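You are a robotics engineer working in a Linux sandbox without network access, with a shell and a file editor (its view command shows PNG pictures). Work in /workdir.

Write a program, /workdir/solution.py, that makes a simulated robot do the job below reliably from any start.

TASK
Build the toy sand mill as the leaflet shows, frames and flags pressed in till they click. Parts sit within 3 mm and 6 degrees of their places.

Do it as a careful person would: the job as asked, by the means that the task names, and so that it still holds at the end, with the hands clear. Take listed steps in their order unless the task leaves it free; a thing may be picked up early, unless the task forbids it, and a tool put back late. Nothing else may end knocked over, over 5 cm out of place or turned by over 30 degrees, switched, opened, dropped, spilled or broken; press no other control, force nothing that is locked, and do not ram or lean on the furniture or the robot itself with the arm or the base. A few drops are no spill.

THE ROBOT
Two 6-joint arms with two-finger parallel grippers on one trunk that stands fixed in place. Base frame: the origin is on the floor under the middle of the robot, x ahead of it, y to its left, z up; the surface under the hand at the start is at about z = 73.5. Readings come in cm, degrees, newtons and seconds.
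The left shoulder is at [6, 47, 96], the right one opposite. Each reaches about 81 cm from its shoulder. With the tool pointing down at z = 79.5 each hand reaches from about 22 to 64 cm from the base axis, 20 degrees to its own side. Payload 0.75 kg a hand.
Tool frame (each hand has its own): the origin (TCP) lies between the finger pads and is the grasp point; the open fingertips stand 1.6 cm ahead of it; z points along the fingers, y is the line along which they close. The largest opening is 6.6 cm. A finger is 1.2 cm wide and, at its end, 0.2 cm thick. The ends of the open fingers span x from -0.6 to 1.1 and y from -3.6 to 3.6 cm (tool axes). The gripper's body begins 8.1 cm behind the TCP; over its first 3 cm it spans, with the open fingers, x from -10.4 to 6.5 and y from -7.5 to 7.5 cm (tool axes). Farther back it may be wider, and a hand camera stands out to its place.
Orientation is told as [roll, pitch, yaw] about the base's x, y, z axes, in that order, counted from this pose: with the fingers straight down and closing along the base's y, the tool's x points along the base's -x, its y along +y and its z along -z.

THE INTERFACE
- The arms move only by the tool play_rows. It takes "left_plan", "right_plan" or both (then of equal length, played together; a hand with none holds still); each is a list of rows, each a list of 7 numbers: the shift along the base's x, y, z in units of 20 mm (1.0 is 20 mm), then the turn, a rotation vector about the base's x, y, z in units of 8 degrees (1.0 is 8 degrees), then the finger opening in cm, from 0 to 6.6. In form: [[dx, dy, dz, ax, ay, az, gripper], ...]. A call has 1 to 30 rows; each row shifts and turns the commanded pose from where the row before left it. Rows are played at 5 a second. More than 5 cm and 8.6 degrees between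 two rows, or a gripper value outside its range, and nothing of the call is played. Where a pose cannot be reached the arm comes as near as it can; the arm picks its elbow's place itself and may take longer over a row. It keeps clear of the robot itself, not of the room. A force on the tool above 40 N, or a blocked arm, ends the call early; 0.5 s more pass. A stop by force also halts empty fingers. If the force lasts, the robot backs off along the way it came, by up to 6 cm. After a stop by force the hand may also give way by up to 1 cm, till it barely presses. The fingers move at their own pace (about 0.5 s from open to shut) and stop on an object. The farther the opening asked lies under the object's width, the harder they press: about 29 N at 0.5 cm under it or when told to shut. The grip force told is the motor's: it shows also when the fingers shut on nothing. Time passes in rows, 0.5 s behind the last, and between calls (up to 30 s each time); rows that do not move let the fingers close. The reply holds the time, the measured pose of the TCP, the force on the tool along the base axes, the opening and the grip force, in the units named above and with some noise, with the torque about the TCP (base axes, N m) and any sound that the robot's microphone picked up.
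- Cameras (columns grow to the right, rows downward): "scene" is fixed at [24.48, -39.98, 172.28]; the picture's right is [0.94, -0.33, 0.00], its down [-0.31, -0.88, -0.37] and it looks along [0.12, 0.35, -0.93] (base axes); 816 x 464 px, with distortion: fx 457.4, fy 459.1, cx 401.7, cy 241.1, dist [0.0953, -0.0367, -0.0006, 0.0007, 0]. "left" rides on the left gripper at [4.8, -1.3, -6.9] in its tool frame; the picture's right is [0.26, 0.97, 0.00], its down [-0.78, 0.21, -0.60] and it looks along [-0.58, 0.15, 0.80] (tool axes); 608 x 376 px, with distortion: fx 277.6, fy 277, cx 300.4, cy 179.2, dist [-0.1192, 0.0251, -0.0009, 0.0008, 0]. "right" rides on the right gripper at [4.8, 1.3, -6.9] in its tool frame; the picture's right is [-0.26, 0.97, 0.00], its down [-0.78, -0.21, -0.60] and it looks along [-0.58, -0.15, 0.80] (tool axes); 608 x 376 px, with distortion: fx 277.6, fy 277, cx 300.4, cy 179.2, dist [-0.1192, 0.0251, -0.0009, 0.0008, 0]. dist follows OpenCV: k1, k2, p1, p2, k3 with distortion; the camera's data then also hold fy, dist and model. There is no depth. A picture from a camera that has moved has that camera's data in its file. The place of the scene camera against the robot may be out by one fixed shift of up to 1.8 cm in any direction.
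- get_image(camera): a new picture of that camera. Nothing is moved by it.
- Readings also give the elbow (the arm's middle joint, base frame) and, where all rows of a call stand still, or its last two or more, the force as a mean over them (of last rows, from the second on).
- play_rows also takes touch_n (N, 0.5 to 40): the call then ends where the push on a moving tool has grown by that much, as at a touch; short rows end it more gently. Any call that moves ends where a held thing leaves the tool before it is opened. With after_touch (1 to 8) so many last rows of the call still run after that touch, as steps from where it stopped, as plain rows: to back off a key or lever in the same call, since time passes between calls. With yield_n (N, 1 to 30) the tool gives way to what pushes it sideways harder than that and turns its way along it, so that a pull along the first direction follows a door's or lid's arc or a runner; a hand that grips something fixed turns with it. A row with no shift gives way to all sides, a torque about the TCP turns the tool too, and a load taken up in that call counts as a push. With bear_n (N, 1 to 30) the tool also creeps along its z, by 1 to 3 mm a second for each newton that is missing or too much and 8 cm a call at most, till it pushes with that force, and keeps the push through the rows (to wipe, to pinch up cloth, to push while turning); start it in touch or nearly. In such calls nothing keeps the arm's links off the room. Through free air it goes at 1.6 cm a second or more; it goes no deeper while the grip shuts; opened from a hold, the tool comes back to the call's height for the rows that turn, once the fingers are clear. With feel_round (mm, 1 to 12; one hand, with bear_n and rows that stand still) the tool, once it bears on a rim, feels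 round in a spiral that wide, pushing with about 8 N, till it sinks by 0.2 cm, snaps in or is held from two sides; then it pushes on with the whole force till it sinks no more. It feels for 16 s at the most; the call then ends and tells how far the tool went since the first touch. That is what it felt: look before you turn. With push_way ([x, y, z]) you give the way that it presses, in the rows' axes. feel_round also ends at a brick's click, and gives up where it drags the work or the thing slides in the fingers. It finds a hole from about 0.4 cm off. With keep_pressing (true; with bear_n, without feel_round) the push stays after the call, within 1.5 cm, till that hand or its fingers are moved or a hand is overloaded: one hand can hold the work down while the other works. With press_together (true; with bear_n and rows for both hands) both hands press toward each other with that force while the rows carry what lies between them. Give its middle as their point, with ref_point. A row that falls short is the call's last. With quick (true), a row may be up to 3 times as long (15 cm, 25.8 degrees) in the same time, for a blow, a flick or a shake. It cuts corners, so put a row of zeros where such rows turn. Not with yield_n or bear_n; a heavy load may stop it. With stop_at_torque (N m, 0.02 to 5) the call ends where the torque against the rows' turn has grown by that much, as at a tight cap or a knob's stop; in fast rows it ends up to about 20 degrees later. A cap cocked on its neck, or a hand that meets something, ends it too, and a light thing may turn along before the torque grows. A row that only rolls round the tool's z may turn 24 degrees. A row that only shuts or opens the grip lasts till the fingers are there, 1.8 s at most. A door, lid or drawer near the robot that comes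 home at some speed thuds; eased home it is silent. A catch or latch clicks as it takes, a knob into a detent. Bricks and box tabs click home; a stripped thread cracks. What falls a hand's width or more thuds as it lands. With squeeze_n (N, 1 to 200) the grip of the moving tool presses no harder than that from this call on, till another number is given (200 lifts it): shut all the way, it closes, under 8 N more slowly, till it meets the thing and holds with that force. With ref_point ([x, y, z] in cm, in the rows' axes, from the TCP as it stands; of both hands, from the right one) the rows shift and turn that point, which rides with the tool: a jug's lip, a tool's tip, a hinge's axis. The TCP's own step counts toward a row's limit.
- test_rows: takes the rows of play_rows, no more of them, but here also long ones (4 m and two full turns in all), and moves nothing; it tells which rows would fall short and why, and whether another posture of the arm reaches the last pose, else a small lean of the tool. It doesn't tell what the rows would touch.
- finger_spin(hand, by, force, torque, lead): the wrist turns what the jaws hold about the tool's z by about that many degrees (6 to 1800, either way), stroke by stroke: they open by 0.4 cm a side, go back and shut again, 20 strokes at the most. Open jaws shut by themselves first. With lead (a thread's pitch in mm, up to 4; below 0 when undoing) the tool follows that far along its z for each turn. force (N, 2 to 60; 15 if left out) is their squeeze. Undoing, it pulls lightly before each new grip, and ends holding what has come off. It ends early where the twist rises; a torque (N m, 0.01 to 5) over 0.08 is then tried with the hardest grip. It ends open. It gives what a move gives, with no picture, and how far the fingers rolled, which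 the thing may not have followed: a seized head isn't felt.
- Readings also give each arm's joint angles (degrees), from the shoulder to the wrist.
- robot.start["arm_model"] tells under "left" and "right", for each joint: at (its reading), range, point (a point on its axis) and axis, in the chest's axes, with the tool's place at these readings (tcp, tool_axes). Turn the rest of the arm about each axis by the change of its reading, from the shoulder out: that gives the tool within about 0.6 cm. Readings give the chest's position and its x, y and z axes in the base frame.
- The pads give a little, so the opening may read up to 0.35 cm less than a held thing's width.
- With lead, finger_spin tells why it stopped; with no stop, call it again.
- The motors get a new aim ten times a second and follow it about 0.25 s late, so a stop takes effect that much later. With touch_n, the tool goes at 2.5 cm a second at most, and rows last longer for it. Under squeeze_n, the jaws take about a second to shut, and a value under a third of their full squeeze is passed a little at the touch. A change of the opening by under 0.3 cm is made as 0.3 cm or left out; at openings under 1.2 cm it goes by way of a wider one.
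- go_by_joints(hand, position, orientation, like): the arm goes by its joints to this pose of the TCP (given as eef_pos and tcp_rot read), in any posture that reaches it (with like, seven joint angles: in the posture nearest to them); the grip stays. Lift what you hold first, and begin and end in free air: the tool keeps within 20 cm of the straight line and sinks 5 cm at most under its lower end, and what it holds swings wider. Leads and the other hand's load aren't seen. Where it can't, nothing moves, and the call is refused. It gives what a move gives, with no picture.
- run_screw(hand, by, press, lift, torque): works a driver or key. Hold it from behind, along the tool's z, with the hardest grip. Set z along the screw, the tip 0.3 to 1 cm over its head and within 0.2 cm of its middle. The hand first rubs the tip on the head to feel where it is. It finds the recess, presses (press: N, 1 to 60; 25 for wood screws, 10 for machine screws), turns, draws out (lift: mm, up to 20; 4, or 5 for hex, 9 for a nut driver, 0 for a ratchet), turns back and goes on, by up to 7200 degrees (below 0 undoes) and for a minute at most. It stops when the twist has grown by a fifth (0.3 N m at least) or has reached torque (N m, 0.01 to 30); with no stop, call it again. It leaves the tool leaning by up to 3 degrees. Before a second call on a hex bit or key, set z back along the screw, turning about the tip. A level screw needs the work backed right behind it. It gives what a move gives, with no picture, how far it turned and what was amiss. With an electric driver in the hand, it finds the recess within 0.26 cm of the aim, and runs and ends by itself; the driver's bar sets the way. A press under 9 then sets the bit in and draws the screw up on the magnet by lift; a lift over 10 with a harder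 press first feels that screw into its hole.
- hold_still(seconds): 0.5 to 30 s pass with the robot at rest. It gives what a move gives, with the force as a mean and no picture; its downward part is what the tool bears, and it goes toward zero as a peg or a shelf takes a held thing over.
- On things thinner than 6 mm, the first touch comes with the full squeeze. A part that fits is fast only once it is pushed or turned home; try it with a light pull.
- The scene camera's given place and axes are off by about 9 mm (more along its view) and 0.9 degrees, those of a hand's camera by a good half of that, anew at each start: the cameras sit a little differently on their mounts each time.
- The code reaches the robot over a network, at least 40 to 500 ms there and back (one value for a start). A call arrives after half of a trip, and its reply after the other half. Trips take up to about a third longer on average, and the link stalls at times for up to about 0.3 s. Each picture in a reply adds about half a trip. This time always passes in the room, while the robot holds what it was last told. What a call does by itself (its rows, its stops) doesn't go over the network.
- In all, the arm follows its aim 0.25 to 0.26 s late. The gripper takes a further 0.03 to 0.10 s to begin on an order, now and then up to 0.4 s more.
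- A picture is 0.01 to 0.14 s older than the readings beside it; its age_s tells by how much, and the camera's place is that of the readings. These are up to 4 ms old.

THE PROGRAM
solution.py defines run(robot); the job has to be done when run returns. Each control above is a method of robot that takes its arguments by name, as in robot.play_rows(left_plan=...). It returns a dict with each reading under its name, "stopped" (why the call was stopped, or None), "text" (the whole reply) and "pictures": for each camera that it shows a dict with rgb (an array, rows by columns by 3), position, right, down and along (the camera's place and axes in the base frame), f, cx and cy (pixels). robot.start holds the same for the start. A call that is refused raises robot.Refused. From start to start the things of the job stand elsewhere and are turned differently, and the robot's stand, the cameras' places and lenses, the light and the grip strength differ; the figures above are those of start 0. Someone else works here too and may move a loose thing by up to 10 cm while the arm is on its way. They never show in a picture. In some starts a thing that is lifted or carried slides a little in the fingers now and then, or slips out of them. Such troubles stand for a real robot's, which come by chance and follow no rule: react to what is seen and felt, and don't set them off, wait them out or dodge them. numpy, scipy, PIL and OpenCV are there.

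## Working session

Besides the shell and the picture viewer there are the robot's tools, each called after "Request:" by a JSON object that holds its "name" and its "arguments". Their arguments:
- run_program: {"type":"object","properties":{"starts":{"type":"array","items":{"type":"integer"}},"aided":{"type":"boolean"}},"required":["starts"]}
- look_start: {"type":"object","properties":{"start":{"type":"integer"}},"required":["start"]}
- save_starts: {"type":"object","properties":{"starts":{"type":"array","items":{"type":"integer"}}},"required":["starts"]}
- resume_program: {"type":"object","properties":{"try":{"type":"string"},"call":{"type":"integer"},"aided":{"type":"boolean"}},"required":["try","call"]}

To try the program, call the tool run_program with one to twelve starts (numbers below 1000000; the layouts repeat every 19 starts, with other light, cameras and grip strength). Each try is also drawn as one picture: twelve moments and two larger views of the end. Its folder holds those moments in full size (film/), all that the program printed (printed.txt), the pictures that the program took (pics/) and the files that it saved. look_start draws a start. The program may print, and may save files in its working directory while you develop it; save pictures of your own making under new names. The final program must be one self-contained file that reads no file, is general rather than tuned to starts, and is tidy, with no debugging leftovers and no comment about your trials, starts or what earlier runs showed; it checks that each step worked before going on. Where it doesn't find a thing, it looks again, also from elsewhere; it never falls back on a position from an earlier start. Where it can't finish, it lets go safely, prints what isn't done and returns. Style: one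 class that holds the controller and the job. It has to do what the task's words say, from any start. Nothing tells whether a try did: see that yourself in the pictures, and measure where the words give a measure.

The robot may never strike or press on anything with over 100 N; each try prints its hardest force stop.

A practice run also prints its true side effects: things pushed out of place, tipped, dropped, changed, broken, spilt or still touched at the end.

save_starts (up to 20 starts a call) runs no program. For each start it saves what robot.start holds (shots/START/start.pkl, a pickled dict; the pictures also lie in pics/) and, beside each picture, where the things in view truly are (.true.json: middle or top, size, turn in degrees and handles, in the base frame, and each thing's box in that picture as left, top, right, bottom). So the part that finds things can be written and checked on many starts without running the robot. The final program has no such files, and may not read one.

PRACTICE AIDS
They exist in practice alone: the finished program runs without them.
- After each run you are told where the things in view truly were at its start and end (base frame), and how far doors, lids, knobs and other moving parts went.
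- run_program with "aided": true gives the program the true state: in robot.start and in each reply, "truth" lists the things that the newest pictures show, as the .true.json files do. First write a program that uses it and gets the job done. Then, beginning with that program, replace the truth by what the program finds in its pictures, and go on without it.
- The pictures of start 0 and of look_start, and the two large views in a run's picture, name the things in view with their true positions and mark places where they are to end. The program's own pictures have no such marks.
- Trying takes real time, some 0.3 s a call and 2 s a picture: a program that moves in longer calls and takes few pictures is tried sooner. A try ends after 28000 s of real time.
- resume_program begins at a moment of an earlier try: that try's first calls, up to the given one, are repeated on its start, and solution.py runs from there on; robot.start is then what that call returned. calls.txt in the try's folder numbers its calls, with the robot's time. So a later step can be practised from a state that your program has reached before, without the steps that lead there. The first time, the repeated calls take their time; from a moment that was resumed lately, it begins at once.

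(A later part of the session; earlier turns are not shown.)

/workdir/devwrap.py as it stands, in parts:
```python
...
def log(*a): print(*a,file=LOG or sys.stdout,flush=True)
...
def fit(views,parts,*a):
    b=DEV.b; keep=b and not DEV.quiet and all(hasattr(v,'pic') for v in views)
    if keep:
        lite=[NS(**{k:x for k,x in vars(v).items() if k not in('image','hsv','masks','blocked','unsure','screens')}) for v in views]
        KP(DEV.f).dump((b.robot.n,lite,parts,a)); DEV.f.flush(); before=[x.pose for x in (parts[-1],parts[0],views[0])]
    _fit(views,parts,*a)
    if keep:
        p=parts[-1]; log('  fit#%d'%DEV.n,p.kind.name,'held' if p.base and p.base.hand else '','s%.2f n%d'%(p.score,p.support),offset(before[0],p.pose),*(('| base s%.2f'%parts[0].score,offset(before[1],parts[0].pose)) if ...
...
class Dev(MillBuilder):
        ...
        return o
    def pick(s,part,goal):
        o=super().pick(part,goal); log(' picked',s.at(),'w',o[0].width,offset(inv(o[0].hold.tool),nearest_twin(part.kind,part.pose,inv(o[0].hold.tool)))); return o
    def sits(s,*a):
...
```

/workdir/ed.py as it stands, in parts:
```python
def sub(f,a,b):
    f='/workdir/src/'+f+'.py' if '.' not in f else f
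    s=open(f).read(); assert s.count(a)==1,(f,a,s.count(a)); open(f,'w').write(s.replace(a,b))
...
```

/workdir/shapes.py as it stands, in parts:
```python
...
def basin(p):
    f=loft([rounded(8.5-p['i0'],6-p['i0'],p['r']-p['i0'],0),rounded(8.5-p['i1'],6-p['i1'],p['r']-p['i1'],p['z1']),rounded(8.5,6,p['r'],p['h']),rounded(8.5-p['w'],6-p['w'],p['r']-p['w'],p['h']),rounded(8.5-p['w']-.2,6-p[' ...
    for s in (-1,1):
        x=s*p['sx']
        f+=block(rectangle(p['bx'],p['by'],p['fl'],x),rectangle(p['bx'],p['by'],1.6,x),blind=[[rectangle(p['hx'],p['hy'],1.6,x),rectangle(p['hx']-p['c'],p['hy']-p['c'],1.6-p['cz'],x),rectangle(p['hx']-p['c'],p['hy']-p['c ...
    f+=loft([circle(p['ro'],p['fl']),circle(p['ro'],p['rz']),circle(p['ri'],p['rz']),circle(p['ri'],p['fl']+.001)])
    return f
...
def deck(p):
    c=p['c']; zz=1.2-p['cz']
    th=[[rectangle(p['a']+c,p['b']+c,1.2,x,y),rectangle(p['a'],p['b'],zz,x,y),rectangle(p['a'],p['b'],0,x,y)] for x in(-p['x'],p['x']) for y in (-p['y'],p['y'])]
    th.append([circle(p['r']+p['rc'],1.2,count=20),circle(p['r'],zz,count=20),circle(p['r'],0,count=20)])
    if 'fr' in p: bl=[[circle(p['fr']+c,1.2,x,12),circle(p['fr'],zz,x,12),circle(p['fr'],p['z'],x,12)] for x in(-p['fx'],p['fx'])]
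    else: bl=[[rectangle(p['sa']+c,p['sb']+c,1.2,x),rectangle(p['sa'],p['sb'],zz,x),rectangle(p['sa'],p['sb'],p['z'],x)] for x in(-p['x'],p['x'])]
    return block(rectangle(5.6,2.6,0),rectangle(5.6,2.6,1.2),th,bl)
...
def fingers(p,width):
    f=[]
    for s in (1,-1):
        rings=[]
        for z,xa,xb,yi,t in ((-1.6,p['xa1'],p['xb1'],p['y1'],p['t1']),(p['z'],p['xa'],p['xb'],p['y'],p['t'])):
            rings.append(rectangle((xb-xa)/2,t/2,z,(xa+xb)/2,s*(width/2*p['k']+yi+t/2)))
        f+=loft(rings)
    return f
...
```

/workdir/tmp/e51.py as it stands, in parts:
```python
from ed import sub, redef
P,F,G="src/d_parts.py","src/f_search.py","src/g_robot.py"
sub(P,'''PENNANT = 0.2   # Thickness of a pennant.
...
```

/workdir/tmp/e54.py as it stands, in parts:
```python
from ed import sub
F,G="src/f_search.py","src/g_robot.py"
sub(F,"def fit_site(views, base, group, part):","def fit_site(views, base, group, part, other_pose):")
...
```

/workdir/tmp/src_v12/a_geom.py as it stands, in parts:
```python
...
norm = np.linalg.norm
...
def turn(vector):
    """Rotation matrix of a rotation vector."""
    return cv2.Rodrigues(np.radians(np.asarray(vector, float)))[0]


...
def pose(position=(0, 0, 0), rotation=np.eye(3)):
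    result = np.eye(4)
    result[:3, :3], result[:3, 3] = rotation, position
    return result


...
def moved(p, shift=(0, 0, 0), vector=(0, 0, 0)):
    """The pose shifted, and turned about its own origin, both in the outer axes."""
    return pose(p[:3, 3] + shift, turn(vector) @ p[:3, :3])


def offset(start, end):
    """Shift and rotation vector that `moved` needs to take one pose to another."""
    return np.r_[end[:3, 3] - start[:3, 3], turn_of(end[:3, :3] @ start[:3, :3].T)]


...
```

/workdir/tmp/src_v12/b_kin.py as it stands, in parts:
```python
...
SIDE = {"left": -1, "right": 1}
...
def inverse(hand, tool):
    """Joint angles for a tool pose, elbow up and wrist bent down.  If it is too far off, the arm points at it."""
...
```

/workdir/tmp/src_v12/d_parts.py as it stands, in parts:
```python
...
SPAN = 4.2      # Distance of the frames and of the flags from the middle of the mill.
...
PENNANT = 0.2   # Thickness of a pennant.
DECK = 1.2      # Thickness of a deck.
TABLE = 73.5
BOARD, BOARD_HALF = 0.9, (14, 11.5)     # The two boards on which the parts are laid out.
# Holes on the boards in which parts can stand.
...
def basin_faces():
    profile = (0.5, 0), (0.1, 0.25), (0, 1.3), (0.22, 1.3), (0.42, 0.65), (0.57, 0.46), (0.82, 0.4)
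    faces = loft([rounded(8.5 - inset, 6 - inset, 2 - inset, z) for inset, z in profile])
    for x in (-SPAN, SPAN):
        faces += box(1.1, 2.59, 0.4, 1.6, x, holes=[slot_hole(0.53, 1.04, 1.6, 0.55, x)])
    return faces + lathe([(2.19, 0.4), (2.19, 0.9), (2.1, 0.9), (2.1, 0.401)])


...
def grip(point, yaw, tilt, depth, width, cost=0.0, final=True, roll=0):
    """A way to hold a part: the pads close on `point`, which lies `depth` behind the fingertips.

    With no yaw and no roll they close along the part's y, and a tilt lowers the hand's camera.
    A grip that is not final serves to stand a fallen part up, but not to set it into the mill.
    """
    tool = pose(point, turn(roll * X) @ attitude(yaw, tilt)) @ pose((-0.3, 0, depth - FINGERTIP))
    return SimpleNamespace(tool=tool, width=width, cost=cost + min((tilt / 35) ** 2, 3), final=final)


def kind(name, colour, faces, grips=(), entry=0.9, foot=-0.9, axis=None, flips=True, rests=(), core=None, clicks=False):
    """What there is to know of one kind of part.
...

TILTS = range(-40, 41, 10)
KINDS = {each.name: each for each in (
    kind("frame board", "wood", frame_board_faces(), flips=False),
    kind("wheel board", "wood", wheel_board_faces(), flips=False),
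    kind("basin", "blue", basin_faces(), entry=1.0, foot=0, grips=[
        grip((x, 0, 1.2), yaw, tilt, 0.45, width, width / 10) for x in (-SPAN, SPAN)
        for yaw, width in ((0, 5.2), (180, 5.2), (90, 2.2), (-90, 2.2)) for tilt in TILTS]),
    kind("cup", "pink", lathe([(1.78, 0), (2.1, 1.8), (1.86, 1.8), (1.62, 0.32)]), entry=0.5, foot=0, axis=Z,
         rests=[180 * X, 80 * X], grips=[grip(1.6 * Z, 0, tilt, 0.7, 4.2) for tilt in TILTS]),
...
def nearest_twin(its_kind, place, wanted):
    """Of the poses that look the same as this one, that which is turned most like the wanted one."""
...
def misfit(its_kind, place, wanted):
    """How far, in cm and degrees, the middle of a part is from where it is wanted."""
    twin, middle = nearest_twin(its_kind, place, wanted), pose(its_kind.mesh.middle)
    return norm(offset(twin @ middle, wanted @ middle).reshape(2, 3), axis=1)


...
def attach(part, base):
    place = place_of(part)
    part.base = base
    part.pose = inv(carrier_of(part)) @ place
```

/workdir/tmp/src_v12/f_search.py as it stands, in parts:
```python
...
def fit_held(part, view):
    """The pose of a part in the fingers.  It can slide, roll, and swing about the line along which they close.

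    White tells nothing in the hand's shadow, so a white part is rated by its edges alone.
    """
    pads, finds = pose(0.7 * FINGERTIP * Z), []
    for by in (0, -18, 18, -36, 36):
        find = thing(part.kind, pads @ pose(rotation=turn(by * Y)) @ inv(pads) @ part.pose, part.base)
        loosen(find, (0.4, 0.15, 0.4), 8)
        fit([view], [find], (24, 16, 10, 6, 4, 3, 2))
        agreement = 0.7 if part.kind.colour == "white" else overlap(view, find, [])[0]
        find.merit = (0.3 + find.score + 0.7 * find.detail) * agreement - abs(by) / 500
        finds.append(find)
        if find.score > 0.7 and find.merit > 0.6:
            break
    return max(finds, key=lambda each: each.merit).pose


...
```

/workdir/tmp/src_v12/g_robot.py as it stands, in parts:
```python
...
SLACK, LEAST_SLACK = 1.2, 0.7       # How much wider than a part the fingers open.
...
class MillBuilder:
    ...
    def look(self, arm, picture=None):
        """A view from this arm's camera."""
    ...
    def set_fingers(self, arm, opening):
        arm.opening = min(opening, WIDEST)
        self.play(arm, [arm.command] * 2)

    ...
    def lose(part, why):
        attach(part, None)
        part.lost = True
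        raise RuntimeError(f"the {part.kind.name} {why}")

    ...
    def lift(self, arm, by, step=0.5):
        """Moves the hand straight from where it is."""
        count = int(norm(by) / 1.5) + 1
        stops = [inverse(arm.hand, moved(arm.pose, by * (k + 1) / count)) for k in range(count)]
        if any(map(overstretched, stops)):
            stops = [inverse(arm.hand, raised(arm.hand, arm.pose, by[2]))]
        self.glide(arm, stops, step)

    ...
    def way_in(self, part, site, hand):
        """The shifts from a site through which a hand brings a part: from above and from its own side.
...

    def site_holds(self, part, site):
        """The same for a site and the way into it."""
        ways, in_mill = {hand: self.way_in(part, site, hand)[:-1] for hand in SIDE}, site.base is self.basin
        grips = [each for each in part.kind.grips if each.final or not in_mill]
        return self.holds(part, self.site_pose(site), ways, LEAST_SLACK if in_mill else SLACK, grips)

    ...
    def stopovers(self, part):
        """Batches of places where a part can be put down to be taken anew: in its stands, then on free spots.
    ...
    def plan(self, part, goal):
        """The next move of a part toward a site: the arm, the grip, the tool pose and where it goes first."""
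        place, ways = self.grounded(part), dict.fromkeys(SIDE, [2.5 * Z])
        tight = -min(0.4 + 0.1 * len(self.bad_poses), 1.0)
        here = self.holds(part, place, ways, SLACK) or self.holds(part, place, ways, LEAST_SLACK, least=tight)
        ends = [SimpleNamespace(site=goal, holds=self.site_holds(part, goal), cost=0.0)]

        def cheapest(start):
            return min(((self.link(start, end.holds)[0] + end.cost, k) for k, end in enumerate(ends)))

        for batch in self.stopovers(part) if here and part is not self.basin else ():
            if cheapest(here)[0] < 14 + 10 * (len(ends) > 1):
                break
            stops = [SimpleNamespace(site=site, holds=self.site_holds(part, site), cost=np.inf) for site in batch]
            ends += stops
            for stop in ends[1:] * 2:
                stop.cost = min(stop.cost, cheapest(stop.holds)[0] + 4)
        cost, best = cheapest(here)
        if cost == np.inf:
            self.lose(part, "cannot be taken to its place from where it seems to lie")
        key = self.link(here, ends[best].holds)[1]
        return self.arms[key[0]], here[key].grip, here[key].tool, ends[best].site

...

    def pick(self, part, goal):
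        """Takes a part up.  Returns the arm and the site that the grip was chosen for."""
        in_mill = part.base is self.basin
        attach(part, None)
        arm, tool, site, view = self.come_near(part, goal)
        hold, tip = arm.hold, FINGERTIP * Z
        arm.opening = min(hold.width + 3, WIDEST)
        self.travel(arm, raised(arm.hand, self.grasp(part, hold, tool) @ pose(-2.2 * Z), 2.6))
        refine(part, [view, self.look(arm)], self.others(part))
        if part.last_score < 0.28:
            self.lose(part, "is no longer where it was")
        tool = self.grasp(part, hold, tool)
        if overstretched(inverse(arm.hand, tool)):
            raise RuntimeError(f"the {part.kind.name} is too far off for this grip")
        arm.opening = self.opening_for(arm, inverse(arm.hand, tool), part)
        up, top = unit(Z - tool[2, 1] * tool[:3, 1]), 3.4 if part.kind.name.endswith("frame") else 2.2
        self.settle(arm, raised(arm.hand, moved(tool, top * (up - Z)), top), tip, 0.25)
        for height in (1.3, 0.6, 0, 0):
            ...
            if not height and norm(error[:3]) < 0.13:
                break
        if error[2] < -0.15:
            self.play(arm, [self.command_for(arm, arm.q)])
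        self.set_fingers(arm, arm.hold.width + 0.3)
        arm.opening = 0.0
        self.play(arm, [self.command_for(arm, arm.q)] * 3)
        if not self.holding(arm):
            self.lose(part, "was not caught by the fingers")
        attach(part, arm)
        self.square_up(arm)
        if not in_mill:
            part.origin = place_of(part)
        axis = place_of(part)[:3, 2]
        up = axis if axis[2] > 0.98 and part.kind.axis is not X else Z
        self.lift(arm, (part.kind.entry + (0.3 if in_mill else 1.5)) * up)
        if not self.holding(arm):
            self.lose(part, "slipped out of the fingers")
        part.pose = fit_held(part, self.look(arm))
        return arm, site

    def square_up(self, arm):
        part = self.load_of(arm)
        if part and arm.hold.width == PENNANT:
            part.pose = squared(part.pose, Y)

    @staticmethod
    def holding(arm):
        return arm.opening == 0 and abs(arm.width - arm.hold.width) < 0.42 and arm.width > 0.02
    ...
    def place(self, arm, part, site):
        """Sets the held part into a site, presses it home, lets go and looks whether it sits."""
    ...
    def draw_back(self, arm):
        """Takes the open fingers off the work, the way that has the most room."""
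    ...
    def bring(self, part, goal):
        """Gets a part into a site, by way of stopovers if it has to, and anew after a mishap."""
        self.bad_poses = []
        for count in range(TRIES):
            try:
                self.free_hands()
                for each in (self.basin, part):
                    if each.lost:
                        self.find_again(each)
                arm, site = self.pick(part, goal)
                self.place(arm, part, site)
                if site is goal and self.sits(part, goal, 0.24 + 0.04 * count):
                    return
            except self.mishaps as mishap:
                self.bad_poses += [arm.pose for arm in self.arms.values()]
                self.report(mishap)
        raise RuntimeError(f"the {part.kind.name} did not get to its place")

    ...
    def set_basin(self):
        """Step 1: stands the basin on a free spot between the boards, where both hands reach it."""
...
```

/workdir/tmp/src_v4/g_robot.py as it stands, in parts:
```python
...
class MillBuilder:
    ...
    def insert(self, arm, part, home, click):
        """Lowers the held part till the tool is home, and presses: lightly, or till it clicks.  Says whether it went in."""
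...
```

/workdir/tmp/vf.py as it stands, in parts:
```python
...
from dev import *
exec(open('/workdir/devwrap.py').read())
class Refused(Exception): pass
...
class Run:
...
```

```bash
cd /workdir && cat > tmp/wh.py <<'EOF'
import sys; sys.path.insert(0,'tmp')
from vf import *
cv2.setNumThreads(1)
import collections
O=collections.defaultdict(list)
for d in sorted(glob.glob('runs/0*/fits.pkl')):
    name=d.split('/')[1]
    if int(name[:3]) not in map(int,sys.argv[1:]) or name=='032_start219': continue
    Ls=[l for l in open(f'runs/{name}/log.txt') if l.startswith('  fit#')]; r=Run(name)
    for a,b in zip(Ls,Ls[1:]):
        if 'fingers' in a and ' held ' in b and '| base' not in b and 'wheel' in b:
            V,P,A=r.fit(int(b.split()[0][4:])); p=P[0]; q=fit_held(p,V[0]); O[p.kind.name].append((round(norm(offset(p.pose,q)[3:])),round(float(misfit(p.kind,q,p.pose)[1])),round(float(misfit(p.kind,q,p.pose)[0]),1)))
for k,v in O.items(): print(k,len(v),sorted(v)[-6:])
EOF
(python tmp/wh.py 35 > tmp/ud1.txt 2>&1 & python tmp/wh.py 32; wait); cat tmp/ud1.txt
cat > tmp/e55.py <<'EOF'
from ed import sub
P,F,G="src/d_parts.py","src/f_search.py","src/g_robot.py"
sub(F,"    return max(finds, key=lambda each: each.merit).pose\n","    return nearest_twin(part.kind, max(finds, key=lambda each: each.merit).pose, part.pose)\n")
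sub(P,"DECK = 1.2      # Thickness of a deck.\n","DECK = 1.2      # Thickness of a deck.\nRIM = 0.3       # Thickness of the basin's rim.\n")
sub(P,'''    kind("basin", "blue", basin_faces(), entry=1.0, foot=0, grips=[
        grip((x, 0, 1.2), yaw, tilt, 0.45, width, width / 10) for x in (-SPAN, SPAN)
        for yaw, width in ((0, 5.2), (180, 5.2), (90, 2.2), (-90, 2.2)) for tilt in TILTS]),
''','''    kind("basin", "blue", basin_faces(), basin_grips(), entry=1.0, foot=0),
''')
sub(P,'''TILTS = range(-40, 41, 10)
KINDS =''','''def basin_grips():
    """Grips on a socket, to carry the basin, and grips on the rim, to draw it nearer."""
    grips = [grip((x, 0, 1.2), yaw, tilt, 0.45, width, width / 10) for x in (-SPAN, SPAN)
             for yaw, width in ((0, 5.2), (180, 5.2), (90, 2.2), (-90, 2.2)) for tilt in TILTS]
    for x, y, yaw, tilt in product((-1, 1), (-1, 1), range(0, 360, 90), (15, 30, 45)):
        point = (8.35 * x, 3.5 * y, 1.1) if yaw % 180 else (6 * x, 5.85 * y, 1.1)
        grips.append(grip(point, yaw, tilt, 0.3, RIM, 8, False))
    return grips


TILTS = range(-40, 41, 10)
KINDS =''')
sub(P,"    A grip that is not final serves to stand a fallen part up, but not to set it into the mill.\n","    A grip that is not final serves to get a part to where it can be taken anew, but not to its place.\n")
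sub(G,'''    def site_holds(self, part, site):
        """The same for a site and the way into it."""
        ways, in_mill = {hand: self.way_in(part, site, hand)[:-1] for hand in SIDE}, site.base is self.basin
        grips = [each for each in part.kind.grips if each.final or not in_mill]
''','''    def site_holds(self, part, site, final=False):
        """The same for a site and the way into it."""
        ways, in_mill = {hand: self.way_in(part, site, hand)[:-1] for hand in SIDE}, site.base is self.basin
        grips = [each for each in part.kind.grips if each.final or not final]
''')
sub(G,"holds=self.site_holds(part, goal), cost=0.0)]\n","holds=self.site_holds(part, goal, final=True), cost=0.0)]\n        nearer = [self.site(moved(place, share * offset(place, goal.pose)[:3])) for share in (0.3, 0.5)]\n")
sub(G,'''        for batch in self.stopovers(part) if here and part is not self.basin else ():
            if cheapest(here)[0] < 14 + 10 * (len(ends) > 1):
''','''        for batch in [nearer] if part is self.basin else self.stopovers(part):
            if not here or cheapest(here)[0] < 14 + 10 * (len(ends) > 1):
''')
sub(G,'''    def pick(self, part, goal):
        """Takes a part up.  Returns the arm and the site that the grip was chosen for."""
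        in_mill = part.base is self.basin
        attach(part, None)
''','''    def take_hold(self, part, goal):
        """Grips a part.  Returns the arm and the site that the grip was chosen for."""
        attach(part, None)
''')
sub(G,'''            self.lose(part, "was not caught by the fingers")
        attach(part, arm)
''','''            self.lose(part, "was not caught by the fingers")
        return arm, site

    def pick_up(self, arm, part, in_mill):
        """Lifts the gripped part, and looks how it sits in the fingers."""
        attach(part, arm)
''')
sub(G,'''        part.pose = fit_held(part, self.look(arm))
        return arm, site
''','''        part.pose = fit_held(part, self.look(arm))

    def slide(self, arm, part, site):
        """Draws the gripped part over the table to a site, and lets go."""
        by = offset(part.pose, site.pose)[:3] * (1, 1, 0)
        part.pose = moved(part.pose, by)
        self.lift(arm, by + 0.1 * Z)
        self.set_fingers(arm, arm.hold.width + SLACK)
        self.draw_back(arm)
''')
sub(G,'''                arm, site = self.pick(part, goal)
                self.place(arm, part, site)
''','''                in_mill = part.base is self.basin
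                arm, site = self.take_hold(part, goal)
                if arm.hold.width == RIM:
                    self.slide(arm, part, site)
                else:
                    self.pick_up(arm, part, in_mill)
                    self.place(arm, part, site)
''')
s=open('devwrap.py').read()
s=s.replace("""    def pick(s,part,goal):
        o=super().pick(part,goal); log(""","""    def pick_up(s,arm,part,m):
        super().pick_up(arm,part,m); o=[arm]; log(""")
open('devwrap.py','w').write(s)
EOF
PYTHONPATH=. python tmp/e55.py && cat > tmp/bp.py <<'EOF'
import sys; sys.path.insert(0,'tmp')
from vf import *
cv2.setNumThreads(1)
def go(b,goal):
    o=''; b.bad_poses=[]
    for k in range(4):
        try: arm,g,tool,site=b.plan(b.basin,goal)
        except RuntimeError: return o+'X'
        o+='%s%d'%('G' if site is goal else 'r' if g.width==RIM else 's',inverse(arm.hand,tool)[2])
        if site is goal: return o
        b.basin.pose=site.pose
    return o
def state(n):
    b=Run(n).state('basin'); G=[]; b.bring=lambda p,g:G.append(g); b.set_basin(); return b,G[0]
if sys.argv[1]=='grid':
    b,goal=state('032_start217')
    for x,y in ((28,-4),(31,0),(56,-4),(59.2,-1),(62,0),(62,-6),(65,0),(65,-7)):
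        o=[]
        for yaw in range(0,180,18):
            b.basin.pose=pose((x,y,TABLE),turn(yaw*Z)); o.append(go(b,goal))
        print(x,y,*o,flush=True)
else:
    seen=set()
    for d in sorted(glob.glob('runs/0*/state_basin.pkl'))[::-1]:
        n=d.split('/')[1]; L=int(n.split('start')[1])%19
        if L in seen or int(n[:3])<25: continue
        seen.add(L); b,goal=state(n); print(L,b.basin.pose[:2,3].round(),go(b,goal),end='; ')
EOF
(python tmp/bp.py all > tmp/ud1.txt 2>&1 & python tmp/bp.py grid; wait); cat tmp/ud1.txt
```

```text
yellow wheel 29 [(3, 3, 0.2), (4, 4, 0.2), (4, 4, 0.3), (5, 1, 0.1), (20, 1, 0.1), (34, 1, 0.6)]
purple wheel 27 [(6, 1, 0.1), (7, 0, 0.0), (7, 1, 0.1), (12, 0, 0.0), (17, 0, 0.1), (21, 0, 0.0)]
28 -4 G78 G74 G71 G70 G70 G95 G93 G91 G87 G82
31 0 G58 G53 G49 G46 G46 G49 G53 G59 G69 G64
56 -4 G47 G56 G42 G44 G54 G48 s45G51 s49G45 s49G42 s54G50
59.2 -1 s43G43 G51 G56 G56 G44 r42G44 s48G48 s47G44 s49G47 s56G45
62 0 r49G51 G48 G39 G39 r54G43 r49G53 r49G47 r56G35 s39G37 s50G44
62 -6 G44 G58 G42 G42 G44 r48G48 s42G43 r54G51 r39G35 r48G44
65 0 r53G46 r44G55 G44 r43G57 r39G55 r53G46 r39G39 r43s40G52 X r56G43
65 -7 G46 G50 G51 G48 r38G48 r59G43 r45G46 r46G47 r58G45 r48G49
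16 [47. -3.] G48; 15 [46. -1.] G44; 14 [54. -2.] G48; 13 [52.  4.] G51; 12 [49.  2.] G51; 11 [54.  6.] G43; 10 [42.  5.] G65; 8 [51. -0.] G49; 7 [ 46. -12.] G47; 6 [42. -2.] G64; 5 [ 40. -11.] G72; 4 [53. -5.] G56; 3 [48.  4.] G40; 2 [44. -7.] G50; 1 [50. -7.] G43; 9 [55. -6.] G44; 17 [54.  4.] G56; 0 [47. -7.] G59; 18 [50.  0.] G45; 
```

```bash
cd /workdir && cat build.sh && cat t_full.py && cat devwrap.py && wc -l src/* && cat tmp/e55.py
```

```text
#!/bin/bash
# build.sh [tail]: concatenates the sources; with a tail, a development version
cd /workdir; cat $(ls src/*.py | LC_ALL=C sort) > solution.py
if [ -n "$1" ]; then cat devtools.py devwrap.py $1 >> solution.py; fi
python -c "import ast;ast.parse(open('solution.py').read())" && wc -l solution.py

def run(robot):
    cv2.setNumThreads(1); b=Dev(robot)
    try: b.build()
    except Exception: log(traceback.format_exc()); print('FAILED at step',b.k,traceback.format_exc().split('\n')[-2])
    log('END',b.at()); print(b.at(),'; '.join(b.notes)[:600])

class Rec:
    "records every call; pictures stay in pics/"
    def __init__(s,robot):
        s.r=robot; s.start=robot.start; s.Refused=robot.Refused; s.n=0; s.pics=0; s.f=open('rec.pkl','wb'); s.truth={}
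        pickle.dump(('start',{},robot.start),s.f)
    def __getattr__(s,name):
        def call(**kw):
            o=getattr(s.r,name)(**kw); s.n+=1
            if name=='get_image': s.pics+=1; s.seen=o.get('truth',[])
            pickle.dump((name,kw,dict(o,pictures={c:{k:v for k,v in p.items() if k!='rgb'} for c,p in (o.get('pictures') or {}).items()})),s.f); s.f.flush()
            return o
        return call

import traceback,io
class KP(pickle.Pickler):
    def persistent_id(s,o):
        if isinstance(o,NS) and KINDS.get(getattr(o,'name',None)) is o: return o.name
class KU(pickle.Unpickler):
    def persistent_load(s,n): return KINDS[n]
LOG=None
def log(*a): print(*a,file=LOG or sys.stdout,flush=True)
def ps(p): return '%s %s'%(p[:3,3].round(2),turn_of(p).round(1))
def ts(t): return '%s yaw%.0f tilt%.0f roll%.0f'%(t[:3,3].round(1),wrap(heading(t[:,1])-90),np.degrees(np.arctan2(-t[2,0],-t[2,2])),np.degrees(np.arcsin(t[2,1])))
_fit=fit; DEV=NS(b=None,f=None,n=0,quiet=0)
def fit(views,parts,*a):
    b=DEV.b; keep=b and not DEV.quiet and all(hasattr(v,'pic') for v in views)
    if keep:
        lite=[NS(**{k:x for k,x in vars(v).items() if k not in('image','hsv','masks','blocked','unsure','screens')}) for v in views]
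        KP(DEV.f).dump((b.robot.n,lite,parts,a)); DEV.f.flush(); before=[x.pose for x in (parts[-1],parts[0],views[0])]
    _fit(views,parts,*a)
    if keep:
        p=parts[-1]; log('  fit#%d'%DEV.n,p.kind.name,'held' if p.base and p.base.hand else '','s%.2f n%d'%(p.score,p.support),offset(before[0],p.pose),*(('| base s%.2f'%parts[0].score,offset(before[1],parts[0].pose)) if len(parts)>1 else ()),'| views',np.array([v.score for v in views])); DEV.n+=1
_search=search
def search(*a):
    DEV.quiet+=1
    try: p=_search(*a)
    finally: DEV.quiet-=1
    if DEV.b and len(a[0])>1: log('  search',a[1].name,p and ('m%.2f d%.2f'%(p.merit,p.detail),middle_of(p),round(angle(p.pose[:3,2],Z))))
    return p
STD=('stops so far','time','left_','right_','chest','left joints','right joints')
class Dev(MillBuilder):
    def __init__(s,robot):
        global LOG
        LOG=open('log.txt','w'); super().__init__(Rec(robot)); DEV.b=s; DEV.f=open('fits.pkl','wb'); s.k=0; s.notes=[]
    def at(s): return '[%d t%.0f cpu%.0f]'%(s.robot.n,s.reply['time'],time.process_time())
    def look(s,arm,picture=None):
        v=super().look(arm,picture)
        if picture is None: v.pic=s.robot.pics-1; v.widths={h:a.width for h,a in s.arms.items()}; v.first=v.pose
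        return v
    def take_in(s,r):
        super().take_in(r); x=[l for l in r['text'].split('\n') if not l.startswith(STD)]
        if x and s.robot.n: log('  !!',s.at(),x)
    def save(s,tag):
        f=open('state_%s.pkl'%tag,'wb'); KP(f).dump({k:v for k,v in vars(s).items() if k!='robot'}); f.close()
    def plan(s,part,goal):
        s.save('plan%d'%s.robot.n); o=super().plan(part,goal)
        log(' plan',s.at(),part.kind.name,middle_of(part),o[0].hand,ts(o[2]),'w',o[1].width,'direct' if o[3] is goal else 'via '+ps(o[3].pose)); return o
    def play(s,arm,c):
        super().play(arm,c)
        if getattr(s,'trace',None): log('     at',apply(arm.pose,s.trace[1])-apply(*s.trace))
    def lower(s,arm,part,home):
        s.trace=(home,apply(part.pose,part.kind.foot))
        try: o=super().lower(arm,part,home)
        finally: s.trace=None
        log('  lower',s.at(),o,offset(arm.pose,home)[3:])
        if not o: s.notes.append('%d:miss'%s.k)
        return o
    def press(s,*a):
        o=super().press(*a)
        if not o: s.notes.append('%d:noclick'%s.k)
        return o
    def pick_up(s,arm,part,m):
        super().pick_up(arm,part,m); o=[arm]; log(' picked',s.at(),'w',o[0].width,offset(inv(o[0].hold.tool),nearest_twin(part.kind,part.pose,inv(o[0].hold.tool)))); return o
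    def sits(s,*a):
        o=super().sits(*a)
        if not o: s.report('redo')
        return o
    def report(s,x):
        log('MISHAP',s.at(),x); s.notes.append('%d:%s'%(s.k,x))
    def travel(s,arm,tool):
        super().travel(arm,tool); e=offset(arm.pose,tool); log('  travel',s.at(),arm.hand[0],ts(tool),'q',arm.q.round(),'err %.1f %.1f'%(norm(e[:3]),norm(e[3:])))
    def route(s,arm,tool):
        o=super().route(arm,tool)
        if not o[1]: log('   route not clear',arm.hand[0],ts(tool))
        return o
    def nudge(s,arm,*a):
        e=super().nudge(arm,*a); getattr(s,'trace',None) or log('    nudge',e); return e
    def push(s,arm,q,point,force,*a):
        super().push(arm,q,point,force,*a); log('   push',s.at(),force,apply(arm.pose@inv(forward(arm.hand,q)),point)-point,offset(forward(arm.hand,q),arm.pose),s.reply[arm.hand+'_wrist_force'],'w',arm.width)
    def place(s,arm,part,site):
        try: return super().place(arm,part,site)
        finally: log(' placed',s.at(),part.kind.name,misfit(part.kind,place_of(part),s.site_pose(site)),ps(part.pose),s.true(part.kind.name))
    def true(s,name):
        T=getattr(s.robot,'seen',[]); B=[t for t in T if 'basin' in t['name']]; P=[t for t in T if NAMES.get(t['name'])==name]
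        if not B: return 'ABS '+' '.join('%s y%.0f t%d'%(t['centre'],t['yaw'],t['tilt']) for t in P)
        b=pose(np.array(B[0]['centre'])-.8*Z,turn(Z*B[0]['yaw']))
        return 'TRUE '+' '.join('%s y%.0f t%d'%(apply(inv(b),t['centre']),wrap(t['yaw']-B[0]['yaw']),t['tilt']) for t in P)+' basin %s %s'%(B[0]['centre'],B[0]['yaw'])
    def do_step(s,*a):
        s.save('step%d'%s.k); log('STEP',s.k,a[0].name,s.at())
        try: super().do_step(*a)
        except RuntimeError as e:
            if a[0].name not in ('flag','cup','yellow wheel','purple wheel'): raise
            s.report('GIVEN UP'); s.free_hands()
            for t in [t for t in s.things if t.kind is a[0] and t.seat is None][:1]: s.things=[x for x in s.things if x is not t]
        s.k+=1
    def set_basin(s):
        s.save('basin'); log('BASIN',s.at(),[a.bias for a in s.arms.values()]); super().set_basin()
    80 src/a_geom.py
   105 src/b_kin.py
    92 src/c_mesh.py
    52 src/cc_hand.py
   278 src/d_parts.py
   325 src/e_vision.py
   272 src/f_search.py
   862 src/g_robot.py
  2066 total
from ed import sub
P,F,G="src/d_parts.py","src/f_search.py","src/g_robot.py"
sub(F,"    return max(finds, key=lambda each: each.merit).pose\n","    return nearest_twin(part.kind, max(finds, key=lambda each: each.merit).pose, part.pose)\n")
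sub(P,"DECK = 1.2      # Thickness of a deck.\n","DECK = 1.2      # Thickness of a deck.\nRIM = 0.3       # Thickness of the basin's rim.\n")
sub(P,'''    kind("basin", "blue", basin_faces(), entry=1.0, foot=0, grips=[
        grip((x, 0, 1.2), yaw, tilt, 0.45, width, width / 10) for x in (-SPAN, SPAN)
        for yaw, width in ((0, 5.2), (180, 5.2), (90, 2.2), (-90, 2.2)) for tilt in TILTS]),
''','''    kind("basin", "blue", basin_faces(), basin_grips(), entry=1.0, foot=0),
''')
sub(P,'''TILTS = range(-40, 41, 10)
KINDS =''','''def basin_grips():
    """Grips on a socket, to carry the basin, and grips on the rim, to draw it nearer."""
    grips = [grip((x, 0, 1.2), yaw, tilt, 0.45, width, width / 10) for x in (-SPAN, SPAN)
             for yaw, width in ((0, 5.2), (180, 5.2), (90, 2.2), (-90, 2.2)) for tilt in TILTS]
    for x, y, yaw, tilt in product((-1, 1), (-1, 1), range(0, 360, 90), (15, 30, 45)):
        point = (8.35 * x, 3.5 * y, 1.1) if yaw % 180 else (6 * x, 5.85 * y, 1.1)
        grips.append(grip(point, yaw, tilt, 0.3, RIM, 8, False))
    return grips


TILTS = range(-40, 41, 10)
KINDS =''')
sub(P,"    A grip that is not final serves to stand a fallen part up, but not to set it into the mill.\n","    A grip that is not final serves to get a part to where it can be taken anew, but not to its place.\n")
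sub(G,'''    def site_holds(self, part, site):
        """The same for a site and the way into it."""
        ways, in_mill = {hand: self.way_in(part, site, hand)[:-1] for hand in SIDE}, site.base is self.basin
        grips = [each for each in part.kind.grips if each.final or not in_mill]
''','''    def site_holds(self, part, site, final=False):
        """The same for a site and the way into it."""
        ways, in_mill = {hand: self.way_in(part, site, hand)[:-1] for hand in SIDE}, site.base is self.basin
        grips = [each for each in part.kind.grips if each.final or not final]
''')
sub(G,"holds=self.site_holds(part, goal), cost=0.0)]\n","holds=self.site_holds(part, goal, final=True), cost=0.0)]\n        nearer = [self.site(moved(place, share * offset(place, goal.pose)[:3])) for share in (0.3, 0.5)]\n")
sub(G,'''        for batch in self.stopovers(part) if here and part is not self.basin else ():
            if cheapest(here)[0] < 14 + 10 * (len(ends) > 1):
''','''        for batch in [nearer] if part is self.basin else self.stopovers(part):
            if not here or cheapest(here)[0] < 14 + 10 * (len(ends) > 1):
''')
sub(G,'''    def pick(self, part, goal):
        """Takes a part up.  Returns the arm and the site that the grip was chosen for."""
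        in_mill = part.base is self.basin
        attach(part, None)
''','''    def take_hold(self, part, goal):
        """Grips a part.  Returns the arm and the site that the grip was chosen for."""
        attach(part, None)
''')
sub(G,'''            self.lose(part, "was not caught by the fingers")
        attach(part, arm)
''','''            self.lose(part, "was not caught by the fingers")
        return arm, site

    def pick_up(self, arm, part, in_mill):
        """Lifts the gripped part, and looks how it sits in the fingers."""
        attach(part, arm)
''')
sub(G,'''        part.pose = fit_held(part, self.look(arm))
        return arm, site
''','''        part.pose = fit_held(part, self.look(arm))

    def slide(self, arm, part, site):
        """Draws the gripped part over the table to a site, and lets go."""
        by = offset(part.pose, site.pose)[:3] * (1, 1, 0)
        part.pose = moved(part.pose, by)
        self.lift(arm, by + 0.1 * Z)
        self.set_fingers(arm, arm.hold.width + SLACK)
        self.draw_back(arm)
''')
sub(G,'''                arm, site = self.pick(part, goal)
                self.place(arm, part, site)
''','''                in_mill = part.base is self.basin
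                arm, site = self.take_hold(part, goal)
                if arm.hold.width == RIM:
                    self.slide(arm, part, site)
                else:
                    self.pick_up(arm, part, in_mill)
                    self.place(arm, part, site)
''')
s=open('devwrap.py').read()
s=s.replace("""    def pick(s,part,goal):
        o=super().pick(part,goal); log(""","""    def pick_up(s,arm,part,m):
        super().pick_up(arm,part,m); o=[arm]; log(""")
open('devwrap.py','w').write(s)
```

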